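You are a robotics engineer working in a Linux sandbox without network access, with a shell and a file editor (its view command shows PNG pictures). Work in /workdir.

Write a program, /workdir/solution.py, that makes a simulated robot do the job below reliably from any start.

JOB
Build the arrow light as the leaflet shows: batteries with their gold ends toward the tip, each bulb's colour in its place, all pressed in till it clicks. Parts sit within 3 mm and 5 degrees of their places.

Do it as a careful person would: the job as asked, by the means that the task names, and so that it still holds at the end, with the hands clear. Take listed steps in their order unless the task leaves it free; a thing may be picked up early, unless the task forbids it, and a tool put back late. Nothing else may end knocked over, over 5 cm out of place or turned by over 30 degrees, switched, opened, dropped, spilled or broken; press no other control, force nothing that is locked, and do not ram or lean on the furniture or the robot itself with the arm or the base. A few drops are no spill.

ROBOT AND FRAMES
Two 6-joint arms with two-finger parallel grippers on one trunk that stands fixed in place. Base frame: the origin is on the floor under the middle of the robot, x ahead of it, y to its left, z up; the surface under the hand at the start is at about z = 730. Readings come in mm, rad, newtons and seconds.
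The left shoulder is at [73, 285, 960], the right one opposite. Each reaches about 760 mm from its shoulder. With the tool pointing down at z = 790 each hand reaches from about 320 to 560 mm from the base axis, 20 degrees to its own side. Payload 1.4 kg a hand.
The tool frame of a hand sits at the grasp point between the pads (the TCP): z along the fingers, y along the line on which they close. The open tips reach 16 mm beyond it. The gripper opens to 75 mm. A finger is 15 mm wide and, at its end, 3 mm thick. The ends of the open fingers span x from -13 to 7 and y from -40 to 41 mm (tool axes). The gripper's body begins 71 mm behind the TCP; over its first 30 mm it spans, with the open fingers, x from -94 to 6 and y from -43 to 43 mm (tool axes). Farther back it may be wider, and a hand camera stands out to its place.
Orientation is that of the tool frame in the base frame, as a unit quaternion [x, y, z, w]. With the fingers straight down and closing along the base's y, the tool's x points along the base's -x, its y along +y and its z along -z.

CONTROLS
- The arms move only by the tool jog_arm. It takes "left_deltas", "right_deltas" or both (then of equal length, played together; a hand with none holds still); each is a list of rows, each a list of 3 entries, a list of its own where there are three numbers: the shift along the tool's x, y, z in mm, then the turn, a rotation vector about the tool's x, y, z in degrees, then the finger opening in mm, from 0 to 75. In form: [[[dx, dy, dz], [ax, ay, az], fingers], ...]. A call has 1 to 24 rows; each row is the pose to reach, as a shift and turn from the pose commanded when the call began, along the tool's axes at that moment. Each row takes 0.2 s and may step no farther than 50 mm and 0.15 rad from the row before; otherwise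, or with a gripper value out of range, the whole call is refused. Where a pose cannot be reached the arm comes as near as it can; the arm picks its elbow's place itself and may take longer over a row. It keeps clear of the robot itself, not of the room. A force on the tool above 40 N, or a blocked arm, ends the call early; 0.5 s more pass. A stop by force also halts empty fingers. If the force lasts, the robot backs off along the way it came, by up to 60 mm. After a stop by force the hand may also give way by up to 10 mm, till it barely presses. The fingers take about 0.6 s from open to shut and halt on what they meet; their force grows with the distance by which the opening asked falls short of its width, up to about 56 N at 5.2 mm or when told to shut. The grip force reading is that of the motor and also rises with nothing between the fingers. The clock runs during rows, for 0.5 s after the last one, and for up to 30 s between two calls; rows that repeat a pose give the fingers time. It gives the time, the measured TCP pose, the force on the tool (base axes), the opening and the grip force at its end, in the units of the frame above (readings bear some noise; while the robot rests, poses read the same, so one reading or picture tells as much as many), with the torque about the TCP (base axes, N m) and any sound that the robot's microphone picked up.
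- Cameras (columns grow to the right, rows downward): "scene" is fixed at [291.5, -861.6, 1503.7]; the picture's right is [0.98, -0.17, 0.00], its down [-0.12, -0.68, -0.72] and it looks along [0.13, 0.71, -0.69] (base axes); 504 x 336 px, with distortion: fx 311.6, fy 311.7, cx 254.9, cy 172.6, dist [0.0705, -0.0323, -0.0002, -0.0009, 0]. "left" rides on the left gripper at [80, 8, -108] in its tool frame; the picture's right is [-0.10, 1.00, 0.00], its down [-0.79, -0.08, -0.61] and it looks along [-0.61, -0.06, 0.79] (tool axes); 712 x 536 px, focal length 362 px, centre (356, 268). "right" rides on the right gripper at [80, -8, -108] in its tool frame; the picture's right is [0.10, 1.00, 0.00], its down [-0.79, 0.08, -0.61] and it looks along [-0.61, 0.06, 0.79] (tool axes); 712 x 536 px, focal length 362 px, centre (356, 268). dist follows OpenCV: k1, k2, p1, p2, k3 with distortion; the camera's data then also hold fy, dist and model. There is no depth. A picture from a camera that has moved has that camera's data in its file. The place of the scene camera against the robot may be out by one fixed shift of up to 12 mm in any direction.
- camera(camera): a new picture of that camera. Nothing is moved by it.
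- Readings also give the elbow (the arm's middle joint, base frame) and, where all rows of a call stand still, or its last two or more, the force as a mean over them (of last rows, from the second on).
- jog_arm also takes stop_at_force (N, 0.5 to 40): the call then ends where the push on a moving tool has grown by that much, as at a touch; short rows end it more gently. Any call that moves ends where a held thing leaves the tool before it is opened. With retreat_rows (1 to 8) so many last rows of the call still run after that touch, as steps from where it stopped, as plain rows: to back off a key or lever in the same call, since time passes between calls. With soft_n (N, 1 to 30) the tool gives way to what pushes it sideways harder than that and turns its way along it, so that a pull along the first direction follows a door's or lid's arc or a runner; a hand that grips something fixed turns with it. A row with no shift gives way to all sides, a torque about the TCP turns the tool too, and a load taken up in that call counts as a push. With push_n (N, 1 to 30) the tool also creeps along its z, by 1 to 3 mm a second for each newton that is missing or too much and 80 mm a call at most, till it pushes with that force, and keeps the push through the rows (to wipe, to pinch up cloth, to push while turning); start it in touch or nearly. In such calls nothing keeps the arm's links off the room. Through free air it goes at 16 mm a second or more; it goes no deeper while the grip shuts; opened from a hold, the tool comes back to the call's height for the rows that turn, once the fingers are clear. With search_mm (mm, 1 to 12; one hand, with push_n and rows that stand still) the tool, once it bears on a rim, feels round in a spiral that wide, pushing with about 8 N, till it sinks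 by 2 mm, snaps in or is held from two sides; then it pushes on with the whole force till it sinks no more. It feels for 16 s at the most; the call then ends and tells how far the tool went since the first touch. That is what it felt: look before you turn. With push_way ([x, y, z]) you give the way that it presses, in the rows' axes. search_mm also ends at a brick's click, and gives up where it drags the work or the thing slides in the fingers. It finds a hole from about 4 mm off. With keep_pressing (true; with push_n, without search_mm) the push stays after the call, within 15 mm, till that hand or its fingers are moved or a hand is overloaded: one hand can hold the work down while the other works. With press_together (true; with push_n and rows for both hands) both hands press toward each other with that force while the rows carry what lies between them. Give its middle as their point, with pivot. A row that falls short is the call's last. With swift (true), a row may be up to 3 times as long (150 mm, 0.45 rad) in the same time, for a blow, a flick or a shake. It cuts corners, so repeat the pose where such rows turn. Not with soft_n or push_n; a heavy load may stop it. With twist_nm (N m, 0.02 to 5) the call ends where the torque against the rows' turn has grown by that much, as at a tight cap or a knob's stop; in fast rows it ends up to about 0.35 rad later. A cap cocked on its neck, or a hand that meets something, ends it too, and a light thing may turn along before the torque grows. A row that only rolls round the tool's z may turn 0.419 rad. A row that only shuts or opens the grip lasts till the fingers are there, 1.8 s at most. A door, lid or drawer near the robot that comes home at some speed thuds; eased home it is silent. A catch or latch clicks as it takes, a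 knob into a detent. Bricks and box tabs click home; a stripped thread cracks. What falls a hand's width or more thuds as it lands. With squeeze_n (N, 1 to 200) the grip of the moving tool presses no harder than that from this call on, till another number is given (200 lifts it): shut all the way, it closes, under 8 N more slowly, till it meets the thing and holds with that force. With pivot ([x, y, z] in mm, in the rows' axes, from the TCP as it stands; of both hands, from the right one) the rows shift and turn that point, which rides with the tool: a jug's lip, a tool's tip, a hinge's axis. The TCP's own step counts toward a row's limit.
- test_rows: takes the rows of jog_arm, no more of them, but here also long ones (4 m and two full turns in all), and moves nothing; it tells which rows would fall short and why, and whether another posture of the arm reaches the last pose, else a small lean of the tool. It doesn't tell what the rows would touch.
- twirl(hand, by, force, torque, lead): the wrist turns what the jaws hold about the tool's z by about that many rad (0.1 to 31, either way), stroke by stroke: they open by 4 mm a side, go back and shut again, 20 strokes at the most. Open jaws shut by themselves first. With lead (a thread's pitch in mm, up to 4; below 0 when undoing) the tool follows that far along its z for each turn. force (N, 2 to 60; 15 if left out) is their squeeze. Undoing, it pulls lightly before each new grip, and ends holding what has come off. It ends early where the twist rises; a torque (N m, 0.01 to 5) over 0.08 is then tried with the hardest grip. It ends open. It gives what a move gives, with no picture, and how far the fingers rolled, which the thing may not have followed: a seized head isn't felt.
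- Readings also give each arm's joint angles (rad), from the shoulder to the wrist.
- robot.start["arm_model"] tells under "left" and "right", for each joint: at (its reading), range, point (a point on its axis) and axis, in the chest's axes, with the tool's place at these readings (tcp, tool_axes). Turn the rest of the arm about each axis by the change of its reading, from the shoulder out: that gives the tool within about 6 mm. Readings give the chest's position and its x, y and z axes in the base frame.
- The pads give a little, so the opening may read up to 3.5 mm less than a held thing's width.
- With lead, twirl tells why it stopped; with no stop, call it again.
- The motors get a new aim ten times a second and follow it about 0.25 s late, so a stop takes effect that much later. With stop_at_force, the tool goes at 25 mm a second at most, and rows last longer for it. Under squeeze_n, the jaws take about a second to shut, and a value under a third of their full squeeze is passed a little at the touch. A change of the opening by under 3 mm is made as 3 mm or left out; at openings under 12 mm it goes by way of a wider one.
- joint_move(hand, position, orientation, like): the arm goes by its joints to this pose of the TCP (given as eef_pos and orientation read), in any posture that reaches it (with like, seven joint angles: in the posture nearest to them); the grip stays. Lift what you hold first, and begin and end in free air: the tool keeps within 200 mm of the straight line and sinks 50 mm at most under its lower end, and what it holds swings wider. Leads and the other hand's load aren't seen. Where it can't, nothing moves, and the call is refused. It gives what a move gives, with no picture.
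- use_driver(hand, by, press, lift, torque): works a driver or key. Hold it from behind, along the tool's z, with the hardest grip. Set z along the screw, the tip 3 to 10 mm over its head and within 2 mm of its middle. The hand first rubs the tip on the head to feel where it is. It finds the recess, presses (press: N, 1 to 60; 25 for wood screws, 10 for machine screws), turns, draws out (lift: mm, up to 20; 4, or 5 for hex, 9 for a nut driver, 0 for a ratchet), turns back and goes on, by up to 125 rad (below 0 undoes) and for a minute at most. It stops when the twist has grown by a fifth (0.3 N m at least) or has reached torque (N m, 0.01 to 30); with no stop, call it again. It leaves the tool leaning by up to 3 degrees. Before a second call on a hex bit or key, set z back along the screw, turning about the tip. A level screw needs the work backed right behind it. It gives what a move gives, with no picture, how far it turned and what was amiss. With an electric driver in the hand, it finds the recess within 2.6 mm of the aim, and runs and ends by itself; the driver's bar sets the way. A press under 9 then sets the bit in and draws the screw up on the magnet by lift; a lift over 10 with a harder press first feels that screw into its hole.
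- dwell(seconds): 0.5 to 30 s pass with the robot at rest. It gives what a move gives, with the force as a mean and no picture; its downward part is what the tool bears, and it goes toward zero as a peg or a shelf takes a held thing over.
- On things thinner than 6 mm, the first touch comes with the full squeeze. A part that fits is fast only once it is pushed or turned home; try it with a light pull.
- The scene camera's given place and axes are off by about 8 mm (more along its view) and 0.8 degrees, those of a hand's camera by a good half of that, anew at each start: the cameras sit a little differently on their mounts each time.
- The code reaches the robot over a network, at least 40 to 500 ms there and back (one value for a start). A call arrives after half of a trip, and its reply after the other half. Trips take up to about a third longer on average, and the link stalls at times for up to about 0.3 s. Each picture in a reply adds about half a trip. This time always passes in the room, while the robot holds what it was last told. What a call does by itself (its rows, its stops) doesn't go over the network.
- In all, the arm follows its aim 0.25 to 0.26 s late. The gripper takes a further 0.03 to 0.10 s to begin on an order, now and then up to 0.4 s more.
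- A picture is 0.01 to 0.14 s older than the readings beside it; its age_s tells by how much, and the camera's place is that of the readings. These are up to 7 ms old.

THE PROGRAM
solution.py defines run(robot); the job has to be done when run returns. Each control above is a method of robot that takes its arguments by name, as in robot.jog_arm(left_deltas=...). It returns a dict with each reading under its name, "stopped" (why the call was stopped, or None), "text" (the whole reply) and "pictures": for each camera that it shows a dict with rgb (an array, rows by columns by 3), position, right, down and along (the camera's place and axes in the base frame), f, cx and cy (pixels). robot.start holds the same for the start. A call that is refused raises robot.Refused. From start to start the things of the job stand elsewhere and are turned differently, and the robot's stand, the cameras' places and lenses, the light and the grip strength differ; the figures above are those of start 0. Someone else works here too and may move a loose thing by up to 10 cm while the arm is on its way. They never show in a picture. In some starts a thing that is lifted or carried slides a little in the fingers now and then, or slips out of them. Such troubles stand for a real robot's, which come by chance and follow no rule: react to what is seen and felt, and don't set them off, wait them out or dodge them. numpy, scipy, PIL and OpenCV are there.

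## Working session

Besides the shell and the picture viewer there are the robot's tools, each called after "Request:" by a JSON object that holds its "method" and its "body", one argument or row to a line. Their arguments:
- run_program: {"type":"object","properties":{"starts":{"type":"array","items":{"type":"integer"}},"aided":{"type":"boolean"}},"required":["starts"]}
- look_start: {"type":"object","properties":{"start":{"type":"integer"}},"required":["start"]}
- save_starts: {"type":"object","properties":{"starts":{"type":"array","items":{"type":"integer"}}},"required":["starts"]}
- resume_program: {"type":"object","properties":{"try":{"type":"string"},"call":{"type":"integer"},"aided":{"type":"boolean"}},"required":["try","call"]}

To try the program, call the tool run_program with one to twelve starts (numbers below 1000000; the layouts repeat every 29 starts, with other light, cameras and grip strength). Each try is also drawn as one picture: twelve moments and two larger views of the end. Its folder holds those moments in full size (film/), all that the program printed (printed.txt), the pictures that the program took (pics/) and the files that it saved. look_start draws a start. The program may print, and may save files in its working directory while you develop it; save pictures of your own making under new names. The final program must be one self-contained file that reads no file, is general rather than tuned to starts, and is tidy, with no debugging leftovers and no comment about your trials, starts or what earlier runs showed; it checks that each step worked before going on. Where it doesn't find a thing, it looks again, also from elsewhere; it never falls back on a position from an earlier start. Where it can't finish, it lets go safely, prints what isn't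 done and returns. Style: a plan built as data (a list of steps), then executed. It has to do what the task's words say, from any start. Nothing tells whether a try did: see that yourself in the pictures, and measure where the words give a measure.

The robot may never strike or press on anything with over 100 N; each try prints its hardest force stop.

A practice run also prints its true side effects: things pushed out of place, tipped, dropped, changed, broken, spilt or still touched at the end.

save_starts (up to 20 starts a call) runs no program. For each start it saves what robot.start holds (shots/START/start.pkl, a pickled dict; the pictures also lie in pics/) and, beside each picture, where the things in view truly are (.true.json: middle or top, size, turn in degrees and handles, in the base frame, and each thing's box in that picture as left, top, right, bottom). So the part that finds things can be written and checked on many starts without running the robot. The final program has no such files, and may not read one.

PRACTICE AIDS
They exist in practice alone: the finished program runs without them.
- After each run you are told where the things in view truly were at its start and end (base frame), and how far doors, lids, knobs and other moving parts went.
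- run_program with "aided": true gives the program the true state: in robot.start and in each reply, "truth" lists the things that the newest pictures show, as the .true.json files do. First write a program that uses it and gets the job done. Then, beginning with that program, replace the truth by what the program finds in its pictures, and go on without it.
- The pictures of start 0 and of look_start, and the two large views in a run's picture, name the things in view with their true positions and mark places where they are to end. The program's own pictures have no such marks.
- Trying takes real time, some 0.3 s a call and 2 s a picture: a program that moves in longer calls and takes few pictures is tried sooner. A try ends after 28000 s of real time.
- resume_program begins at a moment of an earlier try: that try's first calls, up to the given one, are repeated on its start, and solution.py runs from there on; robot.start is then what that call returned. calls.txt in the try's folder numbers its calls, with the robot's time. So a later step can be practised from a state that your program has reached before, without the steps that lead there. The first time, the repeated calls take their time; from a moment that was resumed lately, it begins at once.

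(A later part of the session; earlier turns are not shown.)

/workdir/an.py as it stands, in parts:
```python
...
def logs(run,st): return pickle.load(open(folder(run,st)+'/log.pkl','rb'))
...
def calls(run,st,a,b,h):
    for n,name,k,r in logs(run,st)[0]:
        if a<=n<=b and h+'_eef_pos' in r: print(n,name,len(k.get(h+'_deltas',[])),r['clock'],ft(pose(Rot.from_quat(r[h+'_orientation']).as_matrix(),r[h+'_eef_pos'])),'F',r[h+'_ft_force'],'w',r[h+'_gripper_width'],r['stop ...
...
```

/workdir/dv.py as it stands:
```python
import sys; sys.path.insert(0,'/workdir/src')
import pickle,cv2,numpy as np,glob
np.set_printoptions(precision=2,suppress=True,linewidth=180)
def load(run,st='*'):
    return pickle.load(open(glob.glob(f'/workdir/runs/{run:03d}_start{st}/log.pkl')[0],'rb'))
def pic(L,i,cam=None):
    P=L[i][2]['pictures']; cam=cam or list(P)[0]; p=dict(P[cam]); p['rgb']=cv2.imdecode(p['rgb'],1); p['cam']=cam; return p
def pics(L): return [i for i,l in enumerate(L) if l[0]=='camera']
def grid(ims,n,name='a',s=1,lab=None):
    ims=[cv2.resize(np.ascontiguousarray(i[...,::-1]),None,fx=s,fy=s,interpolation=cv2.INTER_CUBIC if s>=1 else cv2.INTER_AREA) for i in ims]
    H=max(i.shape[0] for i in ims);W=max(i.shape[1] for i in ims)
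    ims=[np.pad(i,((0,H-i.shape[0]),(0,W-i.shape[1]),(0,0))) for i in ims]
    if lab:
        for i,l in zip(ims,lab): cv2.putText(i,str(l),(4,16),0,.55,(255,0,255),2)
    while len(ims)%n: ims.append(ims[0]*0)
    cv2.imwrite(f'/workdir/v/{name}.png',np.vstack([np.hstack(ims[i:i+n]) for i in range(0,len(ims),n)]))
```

```bash
cd /workdir && sed -n '1,45p' runs/034_start9/trace.txt | cut -c1-200 | tail -27; cat > t49.py <<'E'
exec(open('an.py').read())
calls(34,9,43,80,'right')
for n,name,k,r in logs(34,9)[0]:
    if 43<=n<=80:
        b=[t['centre'] for t in r.get('truth') or [] if 'red push' in t['name'] and t['centre'][1]<-300 and t['centre'][0]<420]
        if b or r.get('heard'): print(n,name,r.get('clock'),b,r.get('heard'))
E
python3 t49.py | cut -c1-150
```

```text
  43   116 move_case (471.7,-50.7,-1.3) -> (370.0,0.0,-36.0)
  47   127 look r ['board', 'case'] (471.7,-51.0,-1.3) err[-2.3  0.   0. ] dyaw-0.3
  47   127 close_on right case [471.7 -51.  730. ] ax[1.0, -0.02, 0.0] flat=False s0 err[-2.3  0.   0. ] dyaw-0.3 tool [453.9 -89.8 760.8] lean5 roll0 yaw-1 cost 3.5 hold (-14.5, -39.25, 26) 31.5
  50   133 reach [3.3 0.5 2.8] F0.0
  51   135 reach [-0.2 -0.  -0.1] F0.7
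  51   135 height_over 0.0 F[ 0.1 -0.7  0.7]
  53   140 close_on width 31.3 G [-14.4  39.2  32. ] z[-0.08, 0.0, -1.0] x[-1.0, 0.0, 0.08]
  59   154 reach [ 0.1  0.2 -2. ] F-11.6
  62   160 find_case 
  65   163 look r ['case'] (369.1,-1.9,-35.8) err[-1.9  1.1  0. ] dyaw0.2
  65   163 ======== 1 battery at the tail cpu 35
  68   169 look r ['board'] 
  68   169 inspect battery [ 504.4 -195.2  739.3] ax[-0.01, -0.92, 0.4] flat=False s43 err[-2.6 -0.2 -5.7]
  72   180 look r ['board'] 
  72   180 close_on right battery [ 503.8 -192.4  740.2] ax[-0.01, -0.95, 0.32] flat=False s43 err[-3.2  2.6 -4.8] tool [ 503.6 -208.6  756.1] lean0 roll0 yaw89 cost 5.8 hold (0, 0, 15) 14
  74   184 reach [-0.  -0.5 -0.9] F0.6
  75   187 reach [ 0.7 -0.   1.1] F2.6
  75   187 height_over 1.8 F[0.7 0.6 2.6]
  77   191 close_on width 13.3 G [-16.2   0.   16.8] z[0.95, -0.0, -0.32] x[0.32, 0.02, 0.95]
  78   191 look r ['board'] 
  78   191 feel w13.3 [-16.2   0.   16.8] z[0.95, -0.0, -0.32] x[0.32, 0.02, 0.95] err[-2.5  1.6 -4.2]
  78   191 set_aside 
  81   199 look r ['board'] 
  81   199 feel w13.3 [-17.7   0.3  15.4] z[0.96, -0.0, -0.29] x[0.29, 0.02, 0.96] err[-1.7  5.8 -2. ]
  82   202 reach [-0.1 -0.8 -0.2] F1.2
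  85   208 set_aside battery [ 280. -290.  737.] ax[-0.17, -0.98, 0.0] flat=False s1000
  88   212 look r ['board'] 
44 jog_arm 24 123.2 [439.5 -88.3 848.3] lean6 roll-2 yaw20 F [-3.2, -2.0, 1.0] w 41.0  
45 jog_arm 9 125.9 [454.7 -88.4 814.9] lean4 roll3 yaw-5 F [0.0, 1.1, 1.6] w 41.0  
46 joint_move 0 127.0 [454.1 -88.7 813.5] lean4 roll3 yaw-5 F [0.9, -0.1, 0.6] w 41.0  
48 jog_arm 6 130.0 [456.4 -89.4 785.9] lean5 roll4 yaw-5 F [-0.2, 0.0, 1.3] w 41.0  
49 jog_arm 3 131.5 [452.9 -87.8 783.3] lean4 roll3 yaw-5 F [-2.4, -1.2, 0.2] w 41.0  
50 jog_arm 3 133.0 [458.4 -88.  787. ] lean5 roll4 yaw-6 F [-0.4, -0.3, 0.0] w 41.0  
51 jog_arm 8 135.4 [454.6 -88.4 759.9] lean4 roll3 yaw-5 F [0.1, -0.7, 0.7] w 41.0  
52 jog_arm 4 137.3 [454.7 -87.7 760. ] lean4 roll4 yaw-5 F [0.8, -0.3, 5.5] w 31.3  
53 jog_arm 11 140.4 [450.9 -91.1 797.4] lean3 roll3 yaw-6 F [0.0, 1.0, -11.8] w 31.3  
54 jog_arm 9 143.1 [447.1 -93.1 844. ] lean3 roll3 yaw-5 F [0.9, 0.3, -12.7] w 31.3  
55 jog_arm 11 146.2 [331.1 -25.4 843.4] lean2 roll0 yaw-40 F [2.5, 1.6, -11.5] w 31.3  
56 jog_arm 10 149.1 [326.3 -25.2 778.2] lean1 roll-0 yaw-40 F [0.8, 0.6, -9.5] w 31.3  
57 joint_move 0 150.2 [326.2 -25.3 778. ] lean1 roll-0 yaw-40 F [-0.6, 0.3, -8.0] w 31.3  
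58 jog_arm 4 151.9 [329.5 -22.7 764.6] lean1 roll0 yaw-40 F [-1.9, -3.5, -3.2] w 31.5  
59 jog_arm 4 153.6 [333.5 -18.6 767. ] lean1 roll2 yaw-40 F [2.2, 1.6, -11.6] w 31.5  
60 jog_arm 6 155.6 [332.8 -19.8 762.2] lean2 roll2 yaw-40 F [2.3, 0.6, 3.8] w 31.3  
61 jog_arm 4 157.5 [335.4 -17.2 762.2] lean2 roll3 yaw-40 F [-1.2, -1.1, 1.7] w 39.4  
62 jog_arm 8 160.0 [333.6 -19.7 798.2] lean2 roll2 yaw-40 F [0.9, 0.3, -1.1] w 39.3  
63 jog_arm 7 162.3 [382.1 -38.5 927.4] lean-18 roll11 yaw-47 F [0.0, -1.0, -0.9] w 39.3  
64 joint_move 0 163.4 [381.  -37.5 928. ] lean-18 roll11 yaw-47 F [-0.4, 0.0, -1.2] w 39.3  
66 jog_arm 11 168.3 [ 525.9 -231.   834.3] lean-18 roll0 yaw-81 F [-1.2, 0.8, 0.6] w 39.3  
67 joint_move 0 169.4 [ 526.4 -230.8  834.1] lean-18 roll0 yaw-81 F [-2.5, 0.1, -0.2] w 39.3  
69 jog_arm 24 177.3 [ 503.5 -211.4  831.1] lean3 roll0 yaw83 F [4.1, 1.1, 0.0] w 27.4  
70 jog_arm 3 178.9 [ 505.4 -211.8  799.9] lean3 roll-1 yaw85 F [-0.4, 0.3, 1.5] w 27.4  
71 joint_move 0 180.0 [ 505.3 -211.7  799.7] lean3 roll-1 yaw85 F [-0.5, -0.4, 0.9] w 27.4  
73 jog_arm 6 182.9 [ 504.5 -210.3  779.2] lean3 roll-1 yaw85 F [-0.1, -0.7, 0.8] w 27.4  
74 jog_arm 3 184.3 [ 500.9 -210.4  774.2] lean3 roll1 yaw86 F [-2.3, -1.1, 0.6] w 27.4  
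75 jog_arm 7 186.6 [ 501.4 -209.9  752.1] lean3 roll1 yaw86 F [0.7, 0.6, 2.6] w 27.4  
76 jog_arm 4 188.5 [ 501.6 -209.8  752. ] lean3 roll0 yaw86 F [0.8, 0.0, 6.6] w 13.3  
77 jog_arm 10 191.4 [ 496.5 -212.   792.8] lean3 roll2 yaw85 F [0.5, -0.1, -1.0] w 13.3  
79 jog_arm 20 197.6 [ 273.3 -312.   782.1] lean22 roll1 yaw76 F [0.5, 0.3, 0.6] w 13.3  
80 joint_move 0 198.7 [ 274.2 -312.   782.3] lean22 roll1 yaw76 F [-0.8, 0.7, 1.6] w 13.3  
43 camera None [[397.0, -378.0, 750.0]] None
44 jog_arm 123.2 [[397.0, -378.0, 750.0]] None
45 jog_arm 125.9 [[397.0, -378.0, 750.0]] None
46 joint_move 127.0 [[397.0, -378.0, 750.0]] None
47 camera None [[397.0, -378.0, 750.0]] None
48 jog_arm 130.0 [[397.0, -378.0, 750.0]] None
49 jog_arm 131.5 [[397.0, -378.0, 750.0]] None
50 jog_arm 133.0 [[397.0, -378.0, 750.0]] None
51 jog_arm 135.4 [[397.0, -378.0, 750.0]] None
52 jog_arm 137.3 [[397.0, -378.0, 750.0]] None
53 jog_arm 140.4 [[397.0, -378.0, 750.0]] None
54 jog_arm 143.1 [[397.0, -378.0, 750.0]] None
55 jog_arm 146.2 [[397.0, -378.0, 750.0]] None
56 jog_arm 149.1 [[397.0, -378.0, 750.0]] None
57 joint_move 150.2 [[397.0, -378.0, 750.0]] None
58 jog_arm 151.9 [[397.0, -378.0, 750.0]] None
59 jog_arm 153.6 [[397.0, -378.0, 750.0]] None
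60 jog_arm 155.6 [[397.0, -378.0, 750.0]] None
61 jog_arm 157.5 [[397.0, -378.0, 750.0]] None
62 jog_arm 160.0 [[397.0, -378.0, 750.0]] None
63 jog_arm 162.3 [[397.0, -378.0, 750.0]] None
64 joint_move 163.4 [[397.0, -378.0, 750.0]] None
65 camera None [[397.0, -378.0, 750.0]] None
66 jog_arm 168.3 [[397.0, -378.0, 750.0]] None
67 joint_move 169.4 [[397.0, -378.0, 750.0]] None
68 camera None [[397.0, -378.0, 750.0]] None
69 jog_arm 177.3 [[397.0, -378.0, 750.0]] None
70 jog_arm 178.9 [[397.0, -378.0, 750.0]] None
71 joint_move 180.0 [[397.0, -378.0, 750.0]] None
72 camera None [[397.0, -378.0, 750.0]] None
73 jog_arm 182.9 [[397.0, -378.0, 750.0]] None
74 jog_arm 184.3 [[397.0, -378.0, 750.0]] None
75 jog_arm 186.6 [[355.0, -405.0, 743.0]] None
76 jog_arm 188.5 [[177.0, -408.0, 741.0]] None
77 jog_arm 191.4 [[181.0, -385.0, 741.0]] None
78 camera None [[181.0, -385.0, 741.0]] None
79 jog_arm 197.6 [[181.0, -385.0, 741.0]] None
80 joint_move 198.7 [[181.0, -385.0, 741.0]] None
```

```bash
cd /workdir && wc -l src/*.py && cat src/arm.py
```

```text
   245 src/arm.py
   135 src/cal.py
   114 src/dev.py
   757 src/job.py
   139 src/kin.py
   253 src/parts.py
   231 src/plan.py
   178 src/see.py
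   120 src/shapes.py
   309 src/vis.py
  2481 total
# ---------------------------------------------------------------- moving an arm

STIFFNESS = np.array([80., 80, 80, 10, 10, 10])
LAG = np.array([7.5, 20, 14, 23, 16.5, 13]) / 1000
RUN_UP = np.array([5, 4, 4, 6, 6, 6]) / 1000
HAND = np.array([(x, s * y, z) for s in (-1, 1) for x, y, z in
                 [(0, 24, 16), (-96, 50, -49), (10, 66, -66), (-96, 60, -190), (78, 24, -98), (104, 24, -112), (96, 24, -138)]])
CLEAR = TABLE + 90
STAND_FRONT, STAND_UNDER, STAND_TOP, LEAFLET = 182., 815., 925., 680.
REST = {'left': pose(down(40), [230, 470, 960]), 'right': pose(down(-40), [230, -470, 960])}


class Failed(Exception):
    """A move or a step did not work out."""


class Lost(Failed):
    """A thing was not found anywhere on the table."""


def camera_pose(picture):
    axes = np.array([picture['right'], picture['down'], picture['along']]).T
    return pose(Rot.from_matrix(axes).as_matrix(), picture['position'])


def in_room(T, floor=TABLE - 20):
    """Whether the hand is above floor and off the robot's stand, and its body short of the leaflet, which leans back."""
    x, y, z = np.moveaxis(apply(T, HAND), -1, 0)
    return ((z > floor) & ((x > STAND_FRONT) | (z > STAND_TOP)) & ((x < LEAFLET + .45 * (z - TABLE)) | (y < -200) | (HAND[:, 2] > 0))).all(-1)


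class Arm:
    """Drives one soft arm by joint angles, leading each joint by the lag that friction causes."""

    def __init__(self, robot, hand, calibration):
        self.robot, self.hand, self.cal = robot, hand, calibration
        self.opening, self.aim, self.sure, self.clicks = 75., None, False, 0
        self.trim = np.array([np.zeros(6), np.zeros(6), [0, -.009, -.005, 0, 0, 0]])
        self.bear()
        self.take(robot.start)
        self.bracket = inv(fk(hand, self.q)) @ camera_pose(robot.start['pictures'][hand])

    def bear(self, points=(), weight=0., centre=(0, 0, 0)):
        """Notes what the hand carries, in the tool's frame."""
        self.bulk, self.burden = np.vstack([HAND, *points]), (weight, centre)

    def take(self, reply):
        self.reply = reply
        self.clicks += 'snap' in str(reply.get('heard'))
        read = pose(Rot.from_quat(reply[self.hand + '_orientation']).as_matrix(), reply[self.hand + '_eef_pos'])
        self.q = ik(self.hand, read)
        self.width, self.force = reply[self.hand + '_gripper_width'], np.array(reply[self.hand + '_ft_force'])

    def picture(self):
        """Takes a picture; its camera's place is also the freshest reading of the joints."""
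        reply = self.robot.camera(camera=self.hand)
        picture = reply['pictures'][self.hand]
        self.clicks += 'snap' in str(reply.get('heard'))
        self.q = ik(self.hand, camera_pose(picture) @ inv(self.bracket))
        return picture, self.q, self.width

    def at(self, q):
        return self.cal.tool(self.hand, q)

    @property
    def pose(self):
        return self.at(self.q)

    def joints(self, T):
        return self.cal.joints(self.hand, T)

    def margin(self, T):
        """How far the joints are from their limits, and the elbow from straight, with the tool at T."""
        q = self.joints(T)
        return np.minimum(np.minimum(q - LIM[:, 0], LIM[:, 1] - q).min(-1), q[..., 2] - .45)

    def sync(self, q=None):
        """Tells the arm an absolute aim, from which later rows count."""
        q = np.clip(self.q if q is None else q, LIM[:, 0] + .06, LIM[:, 1] - .06)
        T = fk(self.hand, q)
        try:
            self.take(self.robot.joint_move(hand=self.hand, position=T[:3, 3].tolist(), like=np.insert(q, 2, 0).tolist(),
                                            orientation=Rot.from_matrix(T[:3, :3]).as_quat().tolist()))
        except self.robot.Refused:
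            self.aim = self.q if self.aim is None else self.aim
            return False
        self.aim, self.sure = (self.q, False) if self.reply['stopped'] else (q, True)
        return self.sure

    def jog(self, steps, **options):
        """Sends rows of turns and shifts; gives why the arm did not get to their end, or None."""
        rows = [[s[3:].tolist(), np.degrees(s[:3]).tolist(), float(self.opening)] for s in steps]
        try:
            self.take(self.robot.jog_arm(**{self.hand + '_deltas': rows}, **options))
        except self.robot.Refused as refusal:
            return str(refusal)
        return self.reply['stopped'] or ('out of reach' if 'out of reach' in self.reply['text'] else None)

    def play(self, aims):
        """Goes through the joint aims; gives why the arm did not get to their end, or None."""
        path, last = [], self.aim
        for q in aims:
            q = np.clip(q, LIM[:, 0] + .055, LIM[:, 1] - .055)
            step = gap(fk(self.hand, last), fk(self.hand, q))
            n = int(max(np.linalg.norm(step[:3]) / .135, np.linalg.norm(step[3:]) / 44)) + 1
            path += [last + (q - last) * (i + 1) / n for i in range(n)]
            last = q
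        while path:
            part, path = path[:24], path[24:]
            trouble = self.jog([gap(fk(self.hand, self.aim), fk(self.hand, q)) for q in part])
            if trouble:
                self.aim, self.sure = self.q, False
                return trouble
            self.aim = part[-1]
        return None

    def lead(self, q, way):
        """How far each joint's aim has to be ahead of q as it moves that way (1, -1 or 0); friction grows with the load."""
        sag, lag = self.sag(q), LAG.copy()
        lag[1] *= np.linalg.norm(fk(self.hand, q)[:2, 3] - [60, 300 * SIDE[self.hand]]) / 350
        return sag + way * (lag + .55 * np.abs(sag)) + self.trim[way, range(6)]

    def follow(self, path, hold=1):
        """Follows joint angles, each joint led in the way that it moves."""
        aims, last, way = [], self.q, np.zeros(6, int)
        for q in path:
            moving = np.abs(q - last) > .0015
            way, last = np.where(moving, np.sign(q - last), way).astype(int), np.where(moving, q, last)
            aims.append(q + self.lead(q, way))
        return self.play(aims + aims[-1:] * hold)

    def line(self, start, end, step):
        """Joint angles along the straight way between two poses of the tool."""
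        d = gap(start, end)
        n = int(max(np.linalg.norm(d[3:]), np.linalg.norm(d[:3]) * 220) / step) + 1
        way = np.array([nudge(start, d * (i + 1) / n) for i in range(n)])
        if self.margin(way).min() < -.1:
            raise Failed('out of reach')
        return list(self.joints(way))

    def move(self, T, step=20.):
        """Goes straight to T, step mm a row."""
        trouble = self.follow(self.line(self.pose, T, step), 2)
        if trouble:
            raise Failed(trouble)

    def reach(self, T, step):
        """Goes straight to T and makes up for a miss, learning from it, unless the hand bears on something."""
        for _ in range(3):
            start = self.q
            self.move(T, step)
            if self.force[2] > 3.5:
                return
            moved = np.where(np.abs(self.q - start) > .003, np.sign(self.q - start), 0).astype(int)
            self.trim[moved, range(6)] += .7 * np.clip(self.joints(T) - self.q, -.015, .015) * np.abs(moved)
            self.trim = np.clip(self.trim, -.016, .016)
            if np.linalg.norm((self.pose - T)[:3, 3]) < 2 + self.burden[0] / 3:
                return

    def descend(self, T, high, low):
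        """Comes down over T from high to low. Each joint takes a run-up, so that friction errs alike every time."""
        path = self.joints(raised(T, np.linspace(high, low, 5)[:, None]))
        start = path[0] - np.where(path[-1] - path[0] < -.0015, -1, 1) * RUN_UP
        if trouble := self.follow(self.line(self.pose, raised(T, high), 7) + [start, start, path[0], *path], 2):
            raise Failed(trouble)

    def above(self, q):
        """q, or the joint angles nearby at which the hand and its load clear all things."""
        T = self.at(q)
        x, _, z = apply(T, self.bulk).T
        lack = (np.interp(x, [STAND_FRONT - 22, STAND_FRONT], [STAND_TOP, CLEAR]) - z).max()
        if lack <= 0:
            return q
        inward = unit([60 - T[0, 3], 300 * SIDE[self.hand] - T[1, 3], 0])
        choices = pose(T[:3, :3], T[:3, 3] + lack * UP + np.outer([0, 10, 20, 40, 60], inward))
        return self.joints(choices[np.minimum(self.margin(choices), .03).argmax()])

    def travel(self, T):
        """Goes up, across and down to T."""
        if self.margin(T) < .02:
            raise Failed('out of reach')
        if not self.sure:
            if self.aim is not None:
                self.play([self.above(self.q)])
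            self.sync()
        goal = self.joints(T)
        a, b = self.above(self.q), self.above(goal)
        n = int(max(np.abs(b - a) / [.085, .1, .1, .12, .12, .12])) + 1
        rise = [] if a is self.q else self.line(self.pose, self.at(a), 25)
        fall = [] if b is goal else self.line(self.at(b), T, 20)
        trouble = self.follow(rise + [self.above(a + (b - a) * (i + 1) / n) for i in range(n)] + fall)
        if trouble == 'out of reach' and self.sync(b):
            trouble = self.follow(self.line(self.pose, T, 20))
        if trouble:
            raise Failed(trouble)
        self.sync(self.aim)

    def grip(self, opening):
        self.opening = opening
        self.play([self.aim] * 4)

    def load(self, force, point, q):
        """The lead of the joints that pushes down with force at a point of the tool."""
        T, J = fk(self.hand, q + self.cal.offset(self.hand), True)
        return J.T @ np.r_[-UP, np.cross(T[:3, :3] @ point, -UP)] * force / 1000 / STIFFNESS

    def sag(self, q):
        """The lead that bears what the hand carries."""
        return -self.load(*self.burden, q)

    def press(self, T, point, force):
        """Presses down with a point of the tool, on the vertical through the pose T."""
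        T = raised(T, self.pose[2, 3] - T[2, 3])
        q, lower = self.joints(T), self.joints(raised(T, -2))
        return self.play([q + self.load(force, point, q) + self.sag(q) + .8 * LAG * np.sign(lower - q)] * 3)

    def push(self, force, **search):
        """Lets the robot's own force control push down, and feel round for a hole if so told."""
        way = fk(self.hand, self.q + self.cal.offset(self.hand))[:3, :3].T @ -UP
        self.jog(np.zeros((3, 6)), push_n=force, push_way=way.tolist(), **search)
        self.aim, self.sure = self.q, False

    def ease(self):
        """Stops pressing."""
        if self.sure:
            self.play([self.q + self.sag(self.q)] * 2)
        else:
            self.sync(self.q + self.sag(self.q))

    def viewpoint(self, target, distance, spin=None, unlike=None):
        """A tool pose from which the camera sees target ahead of the fingers.

        spin is the wanted turn of the hand, unlike a direction of view from which to keep away."""
        target = np.asarray(target, float)
        lean, roll, twist, far = combinations((-10, 0, 10, 20, 30, 40, 50), (-15, 0, 15), range(-90, 91, 30), (1, 1.25, 1.6))
        R = rz(heading(target[:2] - [60, 300 * SIDE[self.hand]])) @ ry(-lean) @ rx(roll) @ down(twist)
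        sight = ry(-19)[:, 2]
        T = pinned(R, self.cal.mount(self.hand)[:3, 3] + np.outer(far * distance, sight), target)
        cost = 3 * np.arccos(-(R @ sight)[:, 2]) ** 2 + 4 * (far - 1) + .25 * np.abs(self.joints(T) - self.q).max(1)
        cost += 0 if spin is None else np.abs(twist - spin) / 30
        cost += 0 if unlike is None else 8 * np.maximum(0, .5 - np.arccos(np.minimum(1, R @ sight @ unlike)))
        cost[(self.margin(T) < .16) | ~in_room(T) | (apply(T, self.bulk)[..., 2].min(1) < CLEAR - 5)] = np.inf
        if np.isinf(cost.min()):
            raise Failed('no place to look from')
        return T[cost.argmin()]
```

```bash
cd /workdir && cat src/parts.py
```

```text
# ---------------------------------------------------------------- finding the loose parts

LEVELS = TABLE + np.array([0, BOARD_TOP, CASE_RIM + FACE_PLATE])


class Part:
    """A loose part. Bulbs, batteries and the knob have z along their axis, toward the globe's top,
    the gold end and the lid; a bulb's origin is the middle of its globe.

    flat tells that it rests squarely on what is under it; snags are the grasps that did not get it."""

    def __init__(self, kind, T, score=0.):
        self.kind, self.T, self.score, self.snags, self.flat = kind, T, score, [], False

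    @property
    def place(self):
        return self.T[:3, 3]

    def overlaps(self, other):
        reach = {'face': 400, 'plaque': 60, 'battery': 13}.get(self.kind, 20) if self.kind == other.kind else 12
        return np.linalg.norm(self.place - other.place) < reach


def filled(mask, size):
    mask = cv2.morphologyEx(mask.astype(np.uint8), cv2.MORPH_CLOSE, cv2.getStructuringElement(cv2.MORPH_ELLIPSE, (size, size)))
    return cv2.drawContours(mask, cv2.findContours(mask, cv2.RETR_EXTERNAL, cv2.CHAIN_APPROX_SIMPLE)[0], -1, 1, -1)


def hulls_of(mask):
    return [cv2.convexHull(c) for c in cv2.findContours(filled(mask, 3), cv2.RETR_EXTERNAL, cv2.CHAIN_APPROX_SIMPLE)[0]]


def on_table(view, X):
    """Whether a part could lie at X. Near the leaflet, which has pictures of parts, there has to be table round it."""
    inside = 150 < X[0] < 780 and abs(X[1]) < 730 and TABLE - 6 < X[2] < TABLE + 90
    if not inside or X[0] < LEAFLET + 10 or X[1] < -200:
        return inside
    px = view.sees(ring(28, X[2], 16, X))
    cols, rows = np.round(px[view.free(px)]).astype(int).T
    return view.colour('table')[rows, cols].sum() > 7


def spots(view, mask, radius, level):
    """The middles, at that level, of the patches that are about twice radius thick."""
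    depth, found = cv2.distanceTransform(np.pad(mask, 1), cv2.DIST_L2, 5)[1:-1, 1:-1], []
    rows, cols = np.nonzero((depth >= cv2.dilate(depth, np.ones((7, 7), np.uint8))) & (depth > 2.5))
    for i in np.argsort(-depth[rows, cols])[:150]:
        X = view.on_level([cols[i], rows[i]], level)
        away = apply(inv(view.camera), X)[2]
        size = depth[rows[i], cols[i]] * away / view.f / radius
        if on_table(view, X) and away < 560 and .55 < size < 1.7 and all(np.linalg.norm(X - Y) > 1.4 * radius for Y in found):
            found.append(X)
    return found


def share_of(view, mask, where):
    where = where & view.mask
    return mask[where].mean() if where.any() else 0.


def outward_shape(kind, T):
    """What shows of a part at T; a standing bulb's stem is inside something."""
    return GLOBES[kind] if kind in GLOBES and T[2, 2] > .95 else SHAPES[kind]


def judge(view, kind, T):
    """How much speaks for that part at T, and the share of its edges that the picture shows."""
    shape = outward_shape(kind, T)
    seen = evidence([(view, view.camera)], shape, T)[0]
    if len(seen) < 14:
        return -99., 0.
    score, share = (seen - .4).sum(), seen.mean()
    if kind in ROUND:
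        patch = shape.patch(view, inv(view.camera) @ T)
        if kind == 'battery':
            wanted = [(patch == 1, view.colour('gold') | view.colour('yellow'), .15), (patch == 2, view.colour('navy'), .4)]
        else:
            wanted = [(patch == 1, view.colour('dim' if kind == 'knob' else kind), .35)]
        for where, mask, least in wanted:
            if (where & view.mask).sum() > 25 and share_of(view, mask, where) < least:
                return -99., 0.
        if kind in COLOUR_CHANNEL:
            stem = (patch == 2) & view.mask
            score -= .25 * np.sqrt(stem.sum()) * share_of(view, view.colour('wood') | view.colour(kind), stem)
    return score, share


def best_guess(view, kind, guesses, doubt, keep=4):
    """The best of the guessed poses after fitting, as a Part, or None."""
    sights, best = [(view, view.camera)], None
    if len(guesses) > keep:
        guesses = sorted(guesses, key=lambda T: -(evidence(sights, outward_shape(kind, T), T, 4)[0] - .4).sum())[:keep]
    for T in guesses:
        T = fit(sights, outward_shape(kind, T), T, doubt(T), (7, 5, 4, 3, 2, 2))[0]
        score, share = judge(view, kind, T)
        if share > (.72 if kind == 'knob' else .45) and (best is None or score > best.score):
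            best = Part(kind, T, score)
    return best


def best_of(parts):
    return max(filter(None, parts), key=lambda part: part.score, default=None)


def lying_doubt(swing, tilt, shift, rise):
    return lambda T: outer_spread(T, [tilt, tilt, swing], [shift, shift, rise])


def rested(view, part, ground):
    """The part fitted again as resting squarely on what is under it, where that fits as well."""
    kind, axis = part.kind, part.T[:3, 2 if part.kind in ROUND else 0]
    if kind == 'face' or (kind in GLOBES and axis[2] > .95) or (kind == 'knob' and axis[2] < .8):
        return part
    best = None
    for level in LEVELS:
        T = pose(rz(heading(axis)) @ LYING[kind][:3, :3], view.on_level(view.sees(part.place), level + LYING[kind][2, 3]))
        under = ground.heights(apply(T, FEET[kind]))
        square = (np.abs(under[[0, 2]] - level) < 1).all()
        if abs(T[2, 3] - part.place[2]) < 12 and (square or (kind in GLOBES and abs(under[0, 0] - level) < 1)):
            again = best_guess(view, kind, [T if square else pose(part.T[:3, :3], T[:3, 3])], lying_doubt(8, .7 if square else 6, 5, 1.2))
            if again and again.score > (.85 if part.place[2] > T[2, 3] else .6) * part.score - 2:
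                again.flat = square
                best = best_of([best, again])
    return best or part


def find_bulbs(view, kind, wanted, ground):
    ball = Body([(lathe([(13.3 * np.sin(a), 13.3 * np.cos(a)) for a in np.linspace(.1, 3.04, 12)], 24), COLOUR_CHANNEL[kind], 1)])
    patches = cv2.drawContours(np.zeros(view.mask.shape, np.uint8), hulls_of(view.colour(kind)), -1, 1, -1)
    for X in filter(wanted, spots(view, patches, 13, TABLE + 22)):
        X = fit([(view, view.camera)], ball, pose(p=X), spread(.1, [12, 12, 9]), (12, 12, 8, 6, 4, 4))[0][:3, 3]
        levels = [view.on_level(view.sees(X), level + 13) for level in LEVELS]
        at = [Y for Y in levels if ground.heights(Y)[2] > Y[2] - 14][-1]
        found = [best_guess(view, kind, [pose(rz(a) @ ry(t), at) for a in range(0, 360, 12) for t in (75, 94)], lying_doubt(15, 6, 6, 2), 6)]
        for top in (HOLDER_TOP, SOCKET_TOP):
            at = view.on_level(view.sees(X), TABLE + top + 18)
            if ground.heights(at)[0] > TABLE + top - 2 and (standing := best_guess(view, kind, [pose(p=at)], lying_doubt(1, 1, 5, 1.5))):
                standing.flat = True
                standing.score *= 1.25
                found.append(standing)
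        yield best_of(found)


def find_batteries(view, wanted):
    navy, done = filled(view.colour('navy'), 5), set()
    labels = cv2.connectedComponents(navy)[1]
    for X in filter(wanted, spots(view, navy, 7, TABLE + 13)):
        rows, cols = np.nonzero(labels == labels[tuple(np.round(view.sees(X)).astype(int)[::-1])])
        near = view.on_level(np.c_[cols, rows], TABLE + 13)
        middle = near[np.linalg.norm(near - X, axis=1) < 40].mean(0)
        if tuple(middle.round()) not in done:
            done.add(tuple(middle.round()))
            anchors = [view.on_level(view.sees(middle), TABLE + z) for z in (8, 17, 28)] + [X]
            guesses = [nudge(pose(rz(a) @ ry(t), at), [0, 0, 0, 0, 0, 7.5]) for at in anchors for a in range(0, 360, 12) for t in (75, 90, 105)]
            yield best_guess(view, 'battery', guesses, lying_doubt(12, 6, 8, 4), 8)


def find_plaque(view, wanted, bulbs):
    text = view.without([(SHAPES['red'].blocks, part.T) for part in bulbs if part.kind == 'red']).colour('pink')
    rows, cols = np.nonzero(text & (cv2.blur(view.colour('white') * np.float32(1), (15, 15)) > .08))
    points = view.on_level(np.c_[cols, rows], TABLE + 20)[:, :2]
    points = points[(points[:, 0] > 150) & (points[:, 0] < 830) & (np.abs(points[:, 1]) < 760)]
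    cells = np.zeros((180, 400), np.uint8)
    index = tuple(((points - [130, -800]) // 4).astype(int).T)
    cells[index] = 1
    count, labels = cv2.connectedComponents(cv2.dilate(cells, np.ones((3, 3), np.uint8)))
    for k in range(1, count):
        letters = points[labels[index] == k]
        if len(letters) < 40 or not wanted(np.r_[letters.mean(0), TABLE]):
            continue
        way = np.linalg.eigh(np.cov(letters.T))[1][:, 1]
        along = (letters - letters.mean(0)) @ way
        length = np.ptp(along)
        if 28 < length < 100:
            middle = view.sees([*(letters.mean(0) + way * (along.max() + along.min()) / 2), TABLE + 20])
            slides = [0] if length > 62 else np.arange(-1, 1.01, .25) * (72 - length) / 2
            guesses = [nudge(pose(rz(heading(way) + a) @ rx(t), view.on_level(middle, TABLE + z)), [0, 0, 0, s, 0, -7])
                       for a in (0, 180) for t in (-18, 0, 18) for z in (14, 19, 24, 32, 56) for s in slides]
            yield best_guess(view, 'plaque', guesses, lying_doubt(5, 8, 6, 4), 8)


def find_knob(view, wanted, ground):
    for hull in hulls_of(view.colour('dark')) + hulls_of(view.colour('dim')):
        middle, sides, _ = cv2.minAreaRect(hull)
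        X = view.on_level(middle, TABLE + 17)
        narrow, wide = np.sort(sides) * apply(inv(view.camera), X)[2] / view.f
        if 14 < narrow and wide < 42 and on_table(view, X) and view.distance(X) < 560 and wanted(X):
            places = [view.on_level(middle, level + 10) for level in LEVELS]
            borne = [at for at in places if abs(ground.heights(at)[0] + 10 - at[2]) < 1]
            yield best_of(best_guess(view, 'knob', [pose(R, at) for R in turns for at in ats], lying_doubt(15, 2, 6, 2))
                          for turns, ats in (([np.eye(3)], places), (rz(np.arange(0, 360, 20)) @ ry(90), places), ([rx(180)], borne)))


def find_face(view):
    for z in (TABLE + 21, TABLE + 3, TABLE + 40):
        for T, share, hits, _ in outline_fits(view, LARGE['face'], z, lying_doubt(10, 4, 30, 10)):
            if share > .7 and hits > 120:
                return Part('face', T, hits * share)
    return None


def find_parts(view, kinds, ground, wanted=lambda X: True):
    """The parts of these kinds that the view shows at the wanted places, the plainest first."""
    parts = [part for kind in COLOUR_CHANNEL if kind in kinds for part in find_bulbs(view, kind, wanted, ground) if part]
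    parts += find_plaque(view, wanted, list(parts)) if 'plaque' in kinds else []
    parts += find_batteries(view, wanted) if 'battery' in kinds else []
    parts += find_knob(view, wanted, ground) if 'knob' in kinds else []
    parts += [find_face(view)] if 'face' in kinds else []
    parts = distinct(part for part in parts if part and part.score > 3 and on_table(view, part.place))
    return distinct(rested(view, part, ground) for part in parts)


def distinct(parts):
    kept = []
    for part in sorted(parts, key=lambda p: -p.score):
        if not any(part.overlaps(other) for other in kept):
            kept.append(part)
    return kept


def refit(view, part):
    """The part as a closer view shows it near where it was seen, or None."""
    if part.kind == 'face':
        T, share, hits, _ = settle(view, SHAPES['face'], part.T, lying_doubt(3, 1, 5, 3)(part.T))
        return Part('face', T, hits * share) if share > .68 and hits > 70 else None
    guesses = [pose(part.T[:3, :3], part.place + [x, y, 0]) for x, y in itertools.product((0, -4, 4), repeat=2)]
    if best := best_guess(view, part.kind, guesses, lying_doubt(6, .7, 4, 1.5) if part.flat else lying_doubt(6, 4, 4, 3), 9):
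        best.flat = part.flat
    return best


def is_at(view, kind, T):
    """Whether the view shows a part of that kind at T."""
    best = best_guess(view, kind, [T], lying_doubt(2, 1, 2, 1.5))
    return bool(best) and np.linalg.norm(best.place - T[:3, 3]) < 4


def in_hand(view, kind, G):
    """The pose in the tool of a part that was held as G, from a view in the tool's frame."""
    def attempt(guess, turns, shift):
        T, share, hits, _ = fit([(view, view.camera)], SHAPES[kind], guess, outer_spread(guess, turns, [shift, .7, shift]),
                                (10, 8, 6, 5, 4, 3, 2, 2))
        return share * (hits > 20), T, hits

    swing = 8 if kind in GLOBES or kind == 'knob' else 2
    best = attempt(G, [swing, .8 if kind in GLOBES else 3, swing], 1.5)
    stem_hidden = kind in GLOBES and view.hides(inv(view.camera) @ G, [(0, 0, -26)]).all()
    for x, z, tilt in itertools.product((0, -5, 5), (0, 5), (0, -14, 14)):
        if best[0] > .7 or stem_hidden:
            break
        other = attempt(pose(ry(tilt) @ G[:3, :3], G[:3, 3] + [x, 0, z]), [swing, 7, swing], 3)
        best = other if other[0] > best[0] + .1 and other[2] > best[2] + 5 else best
    return best[1] if best[0] > .45 else G
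```

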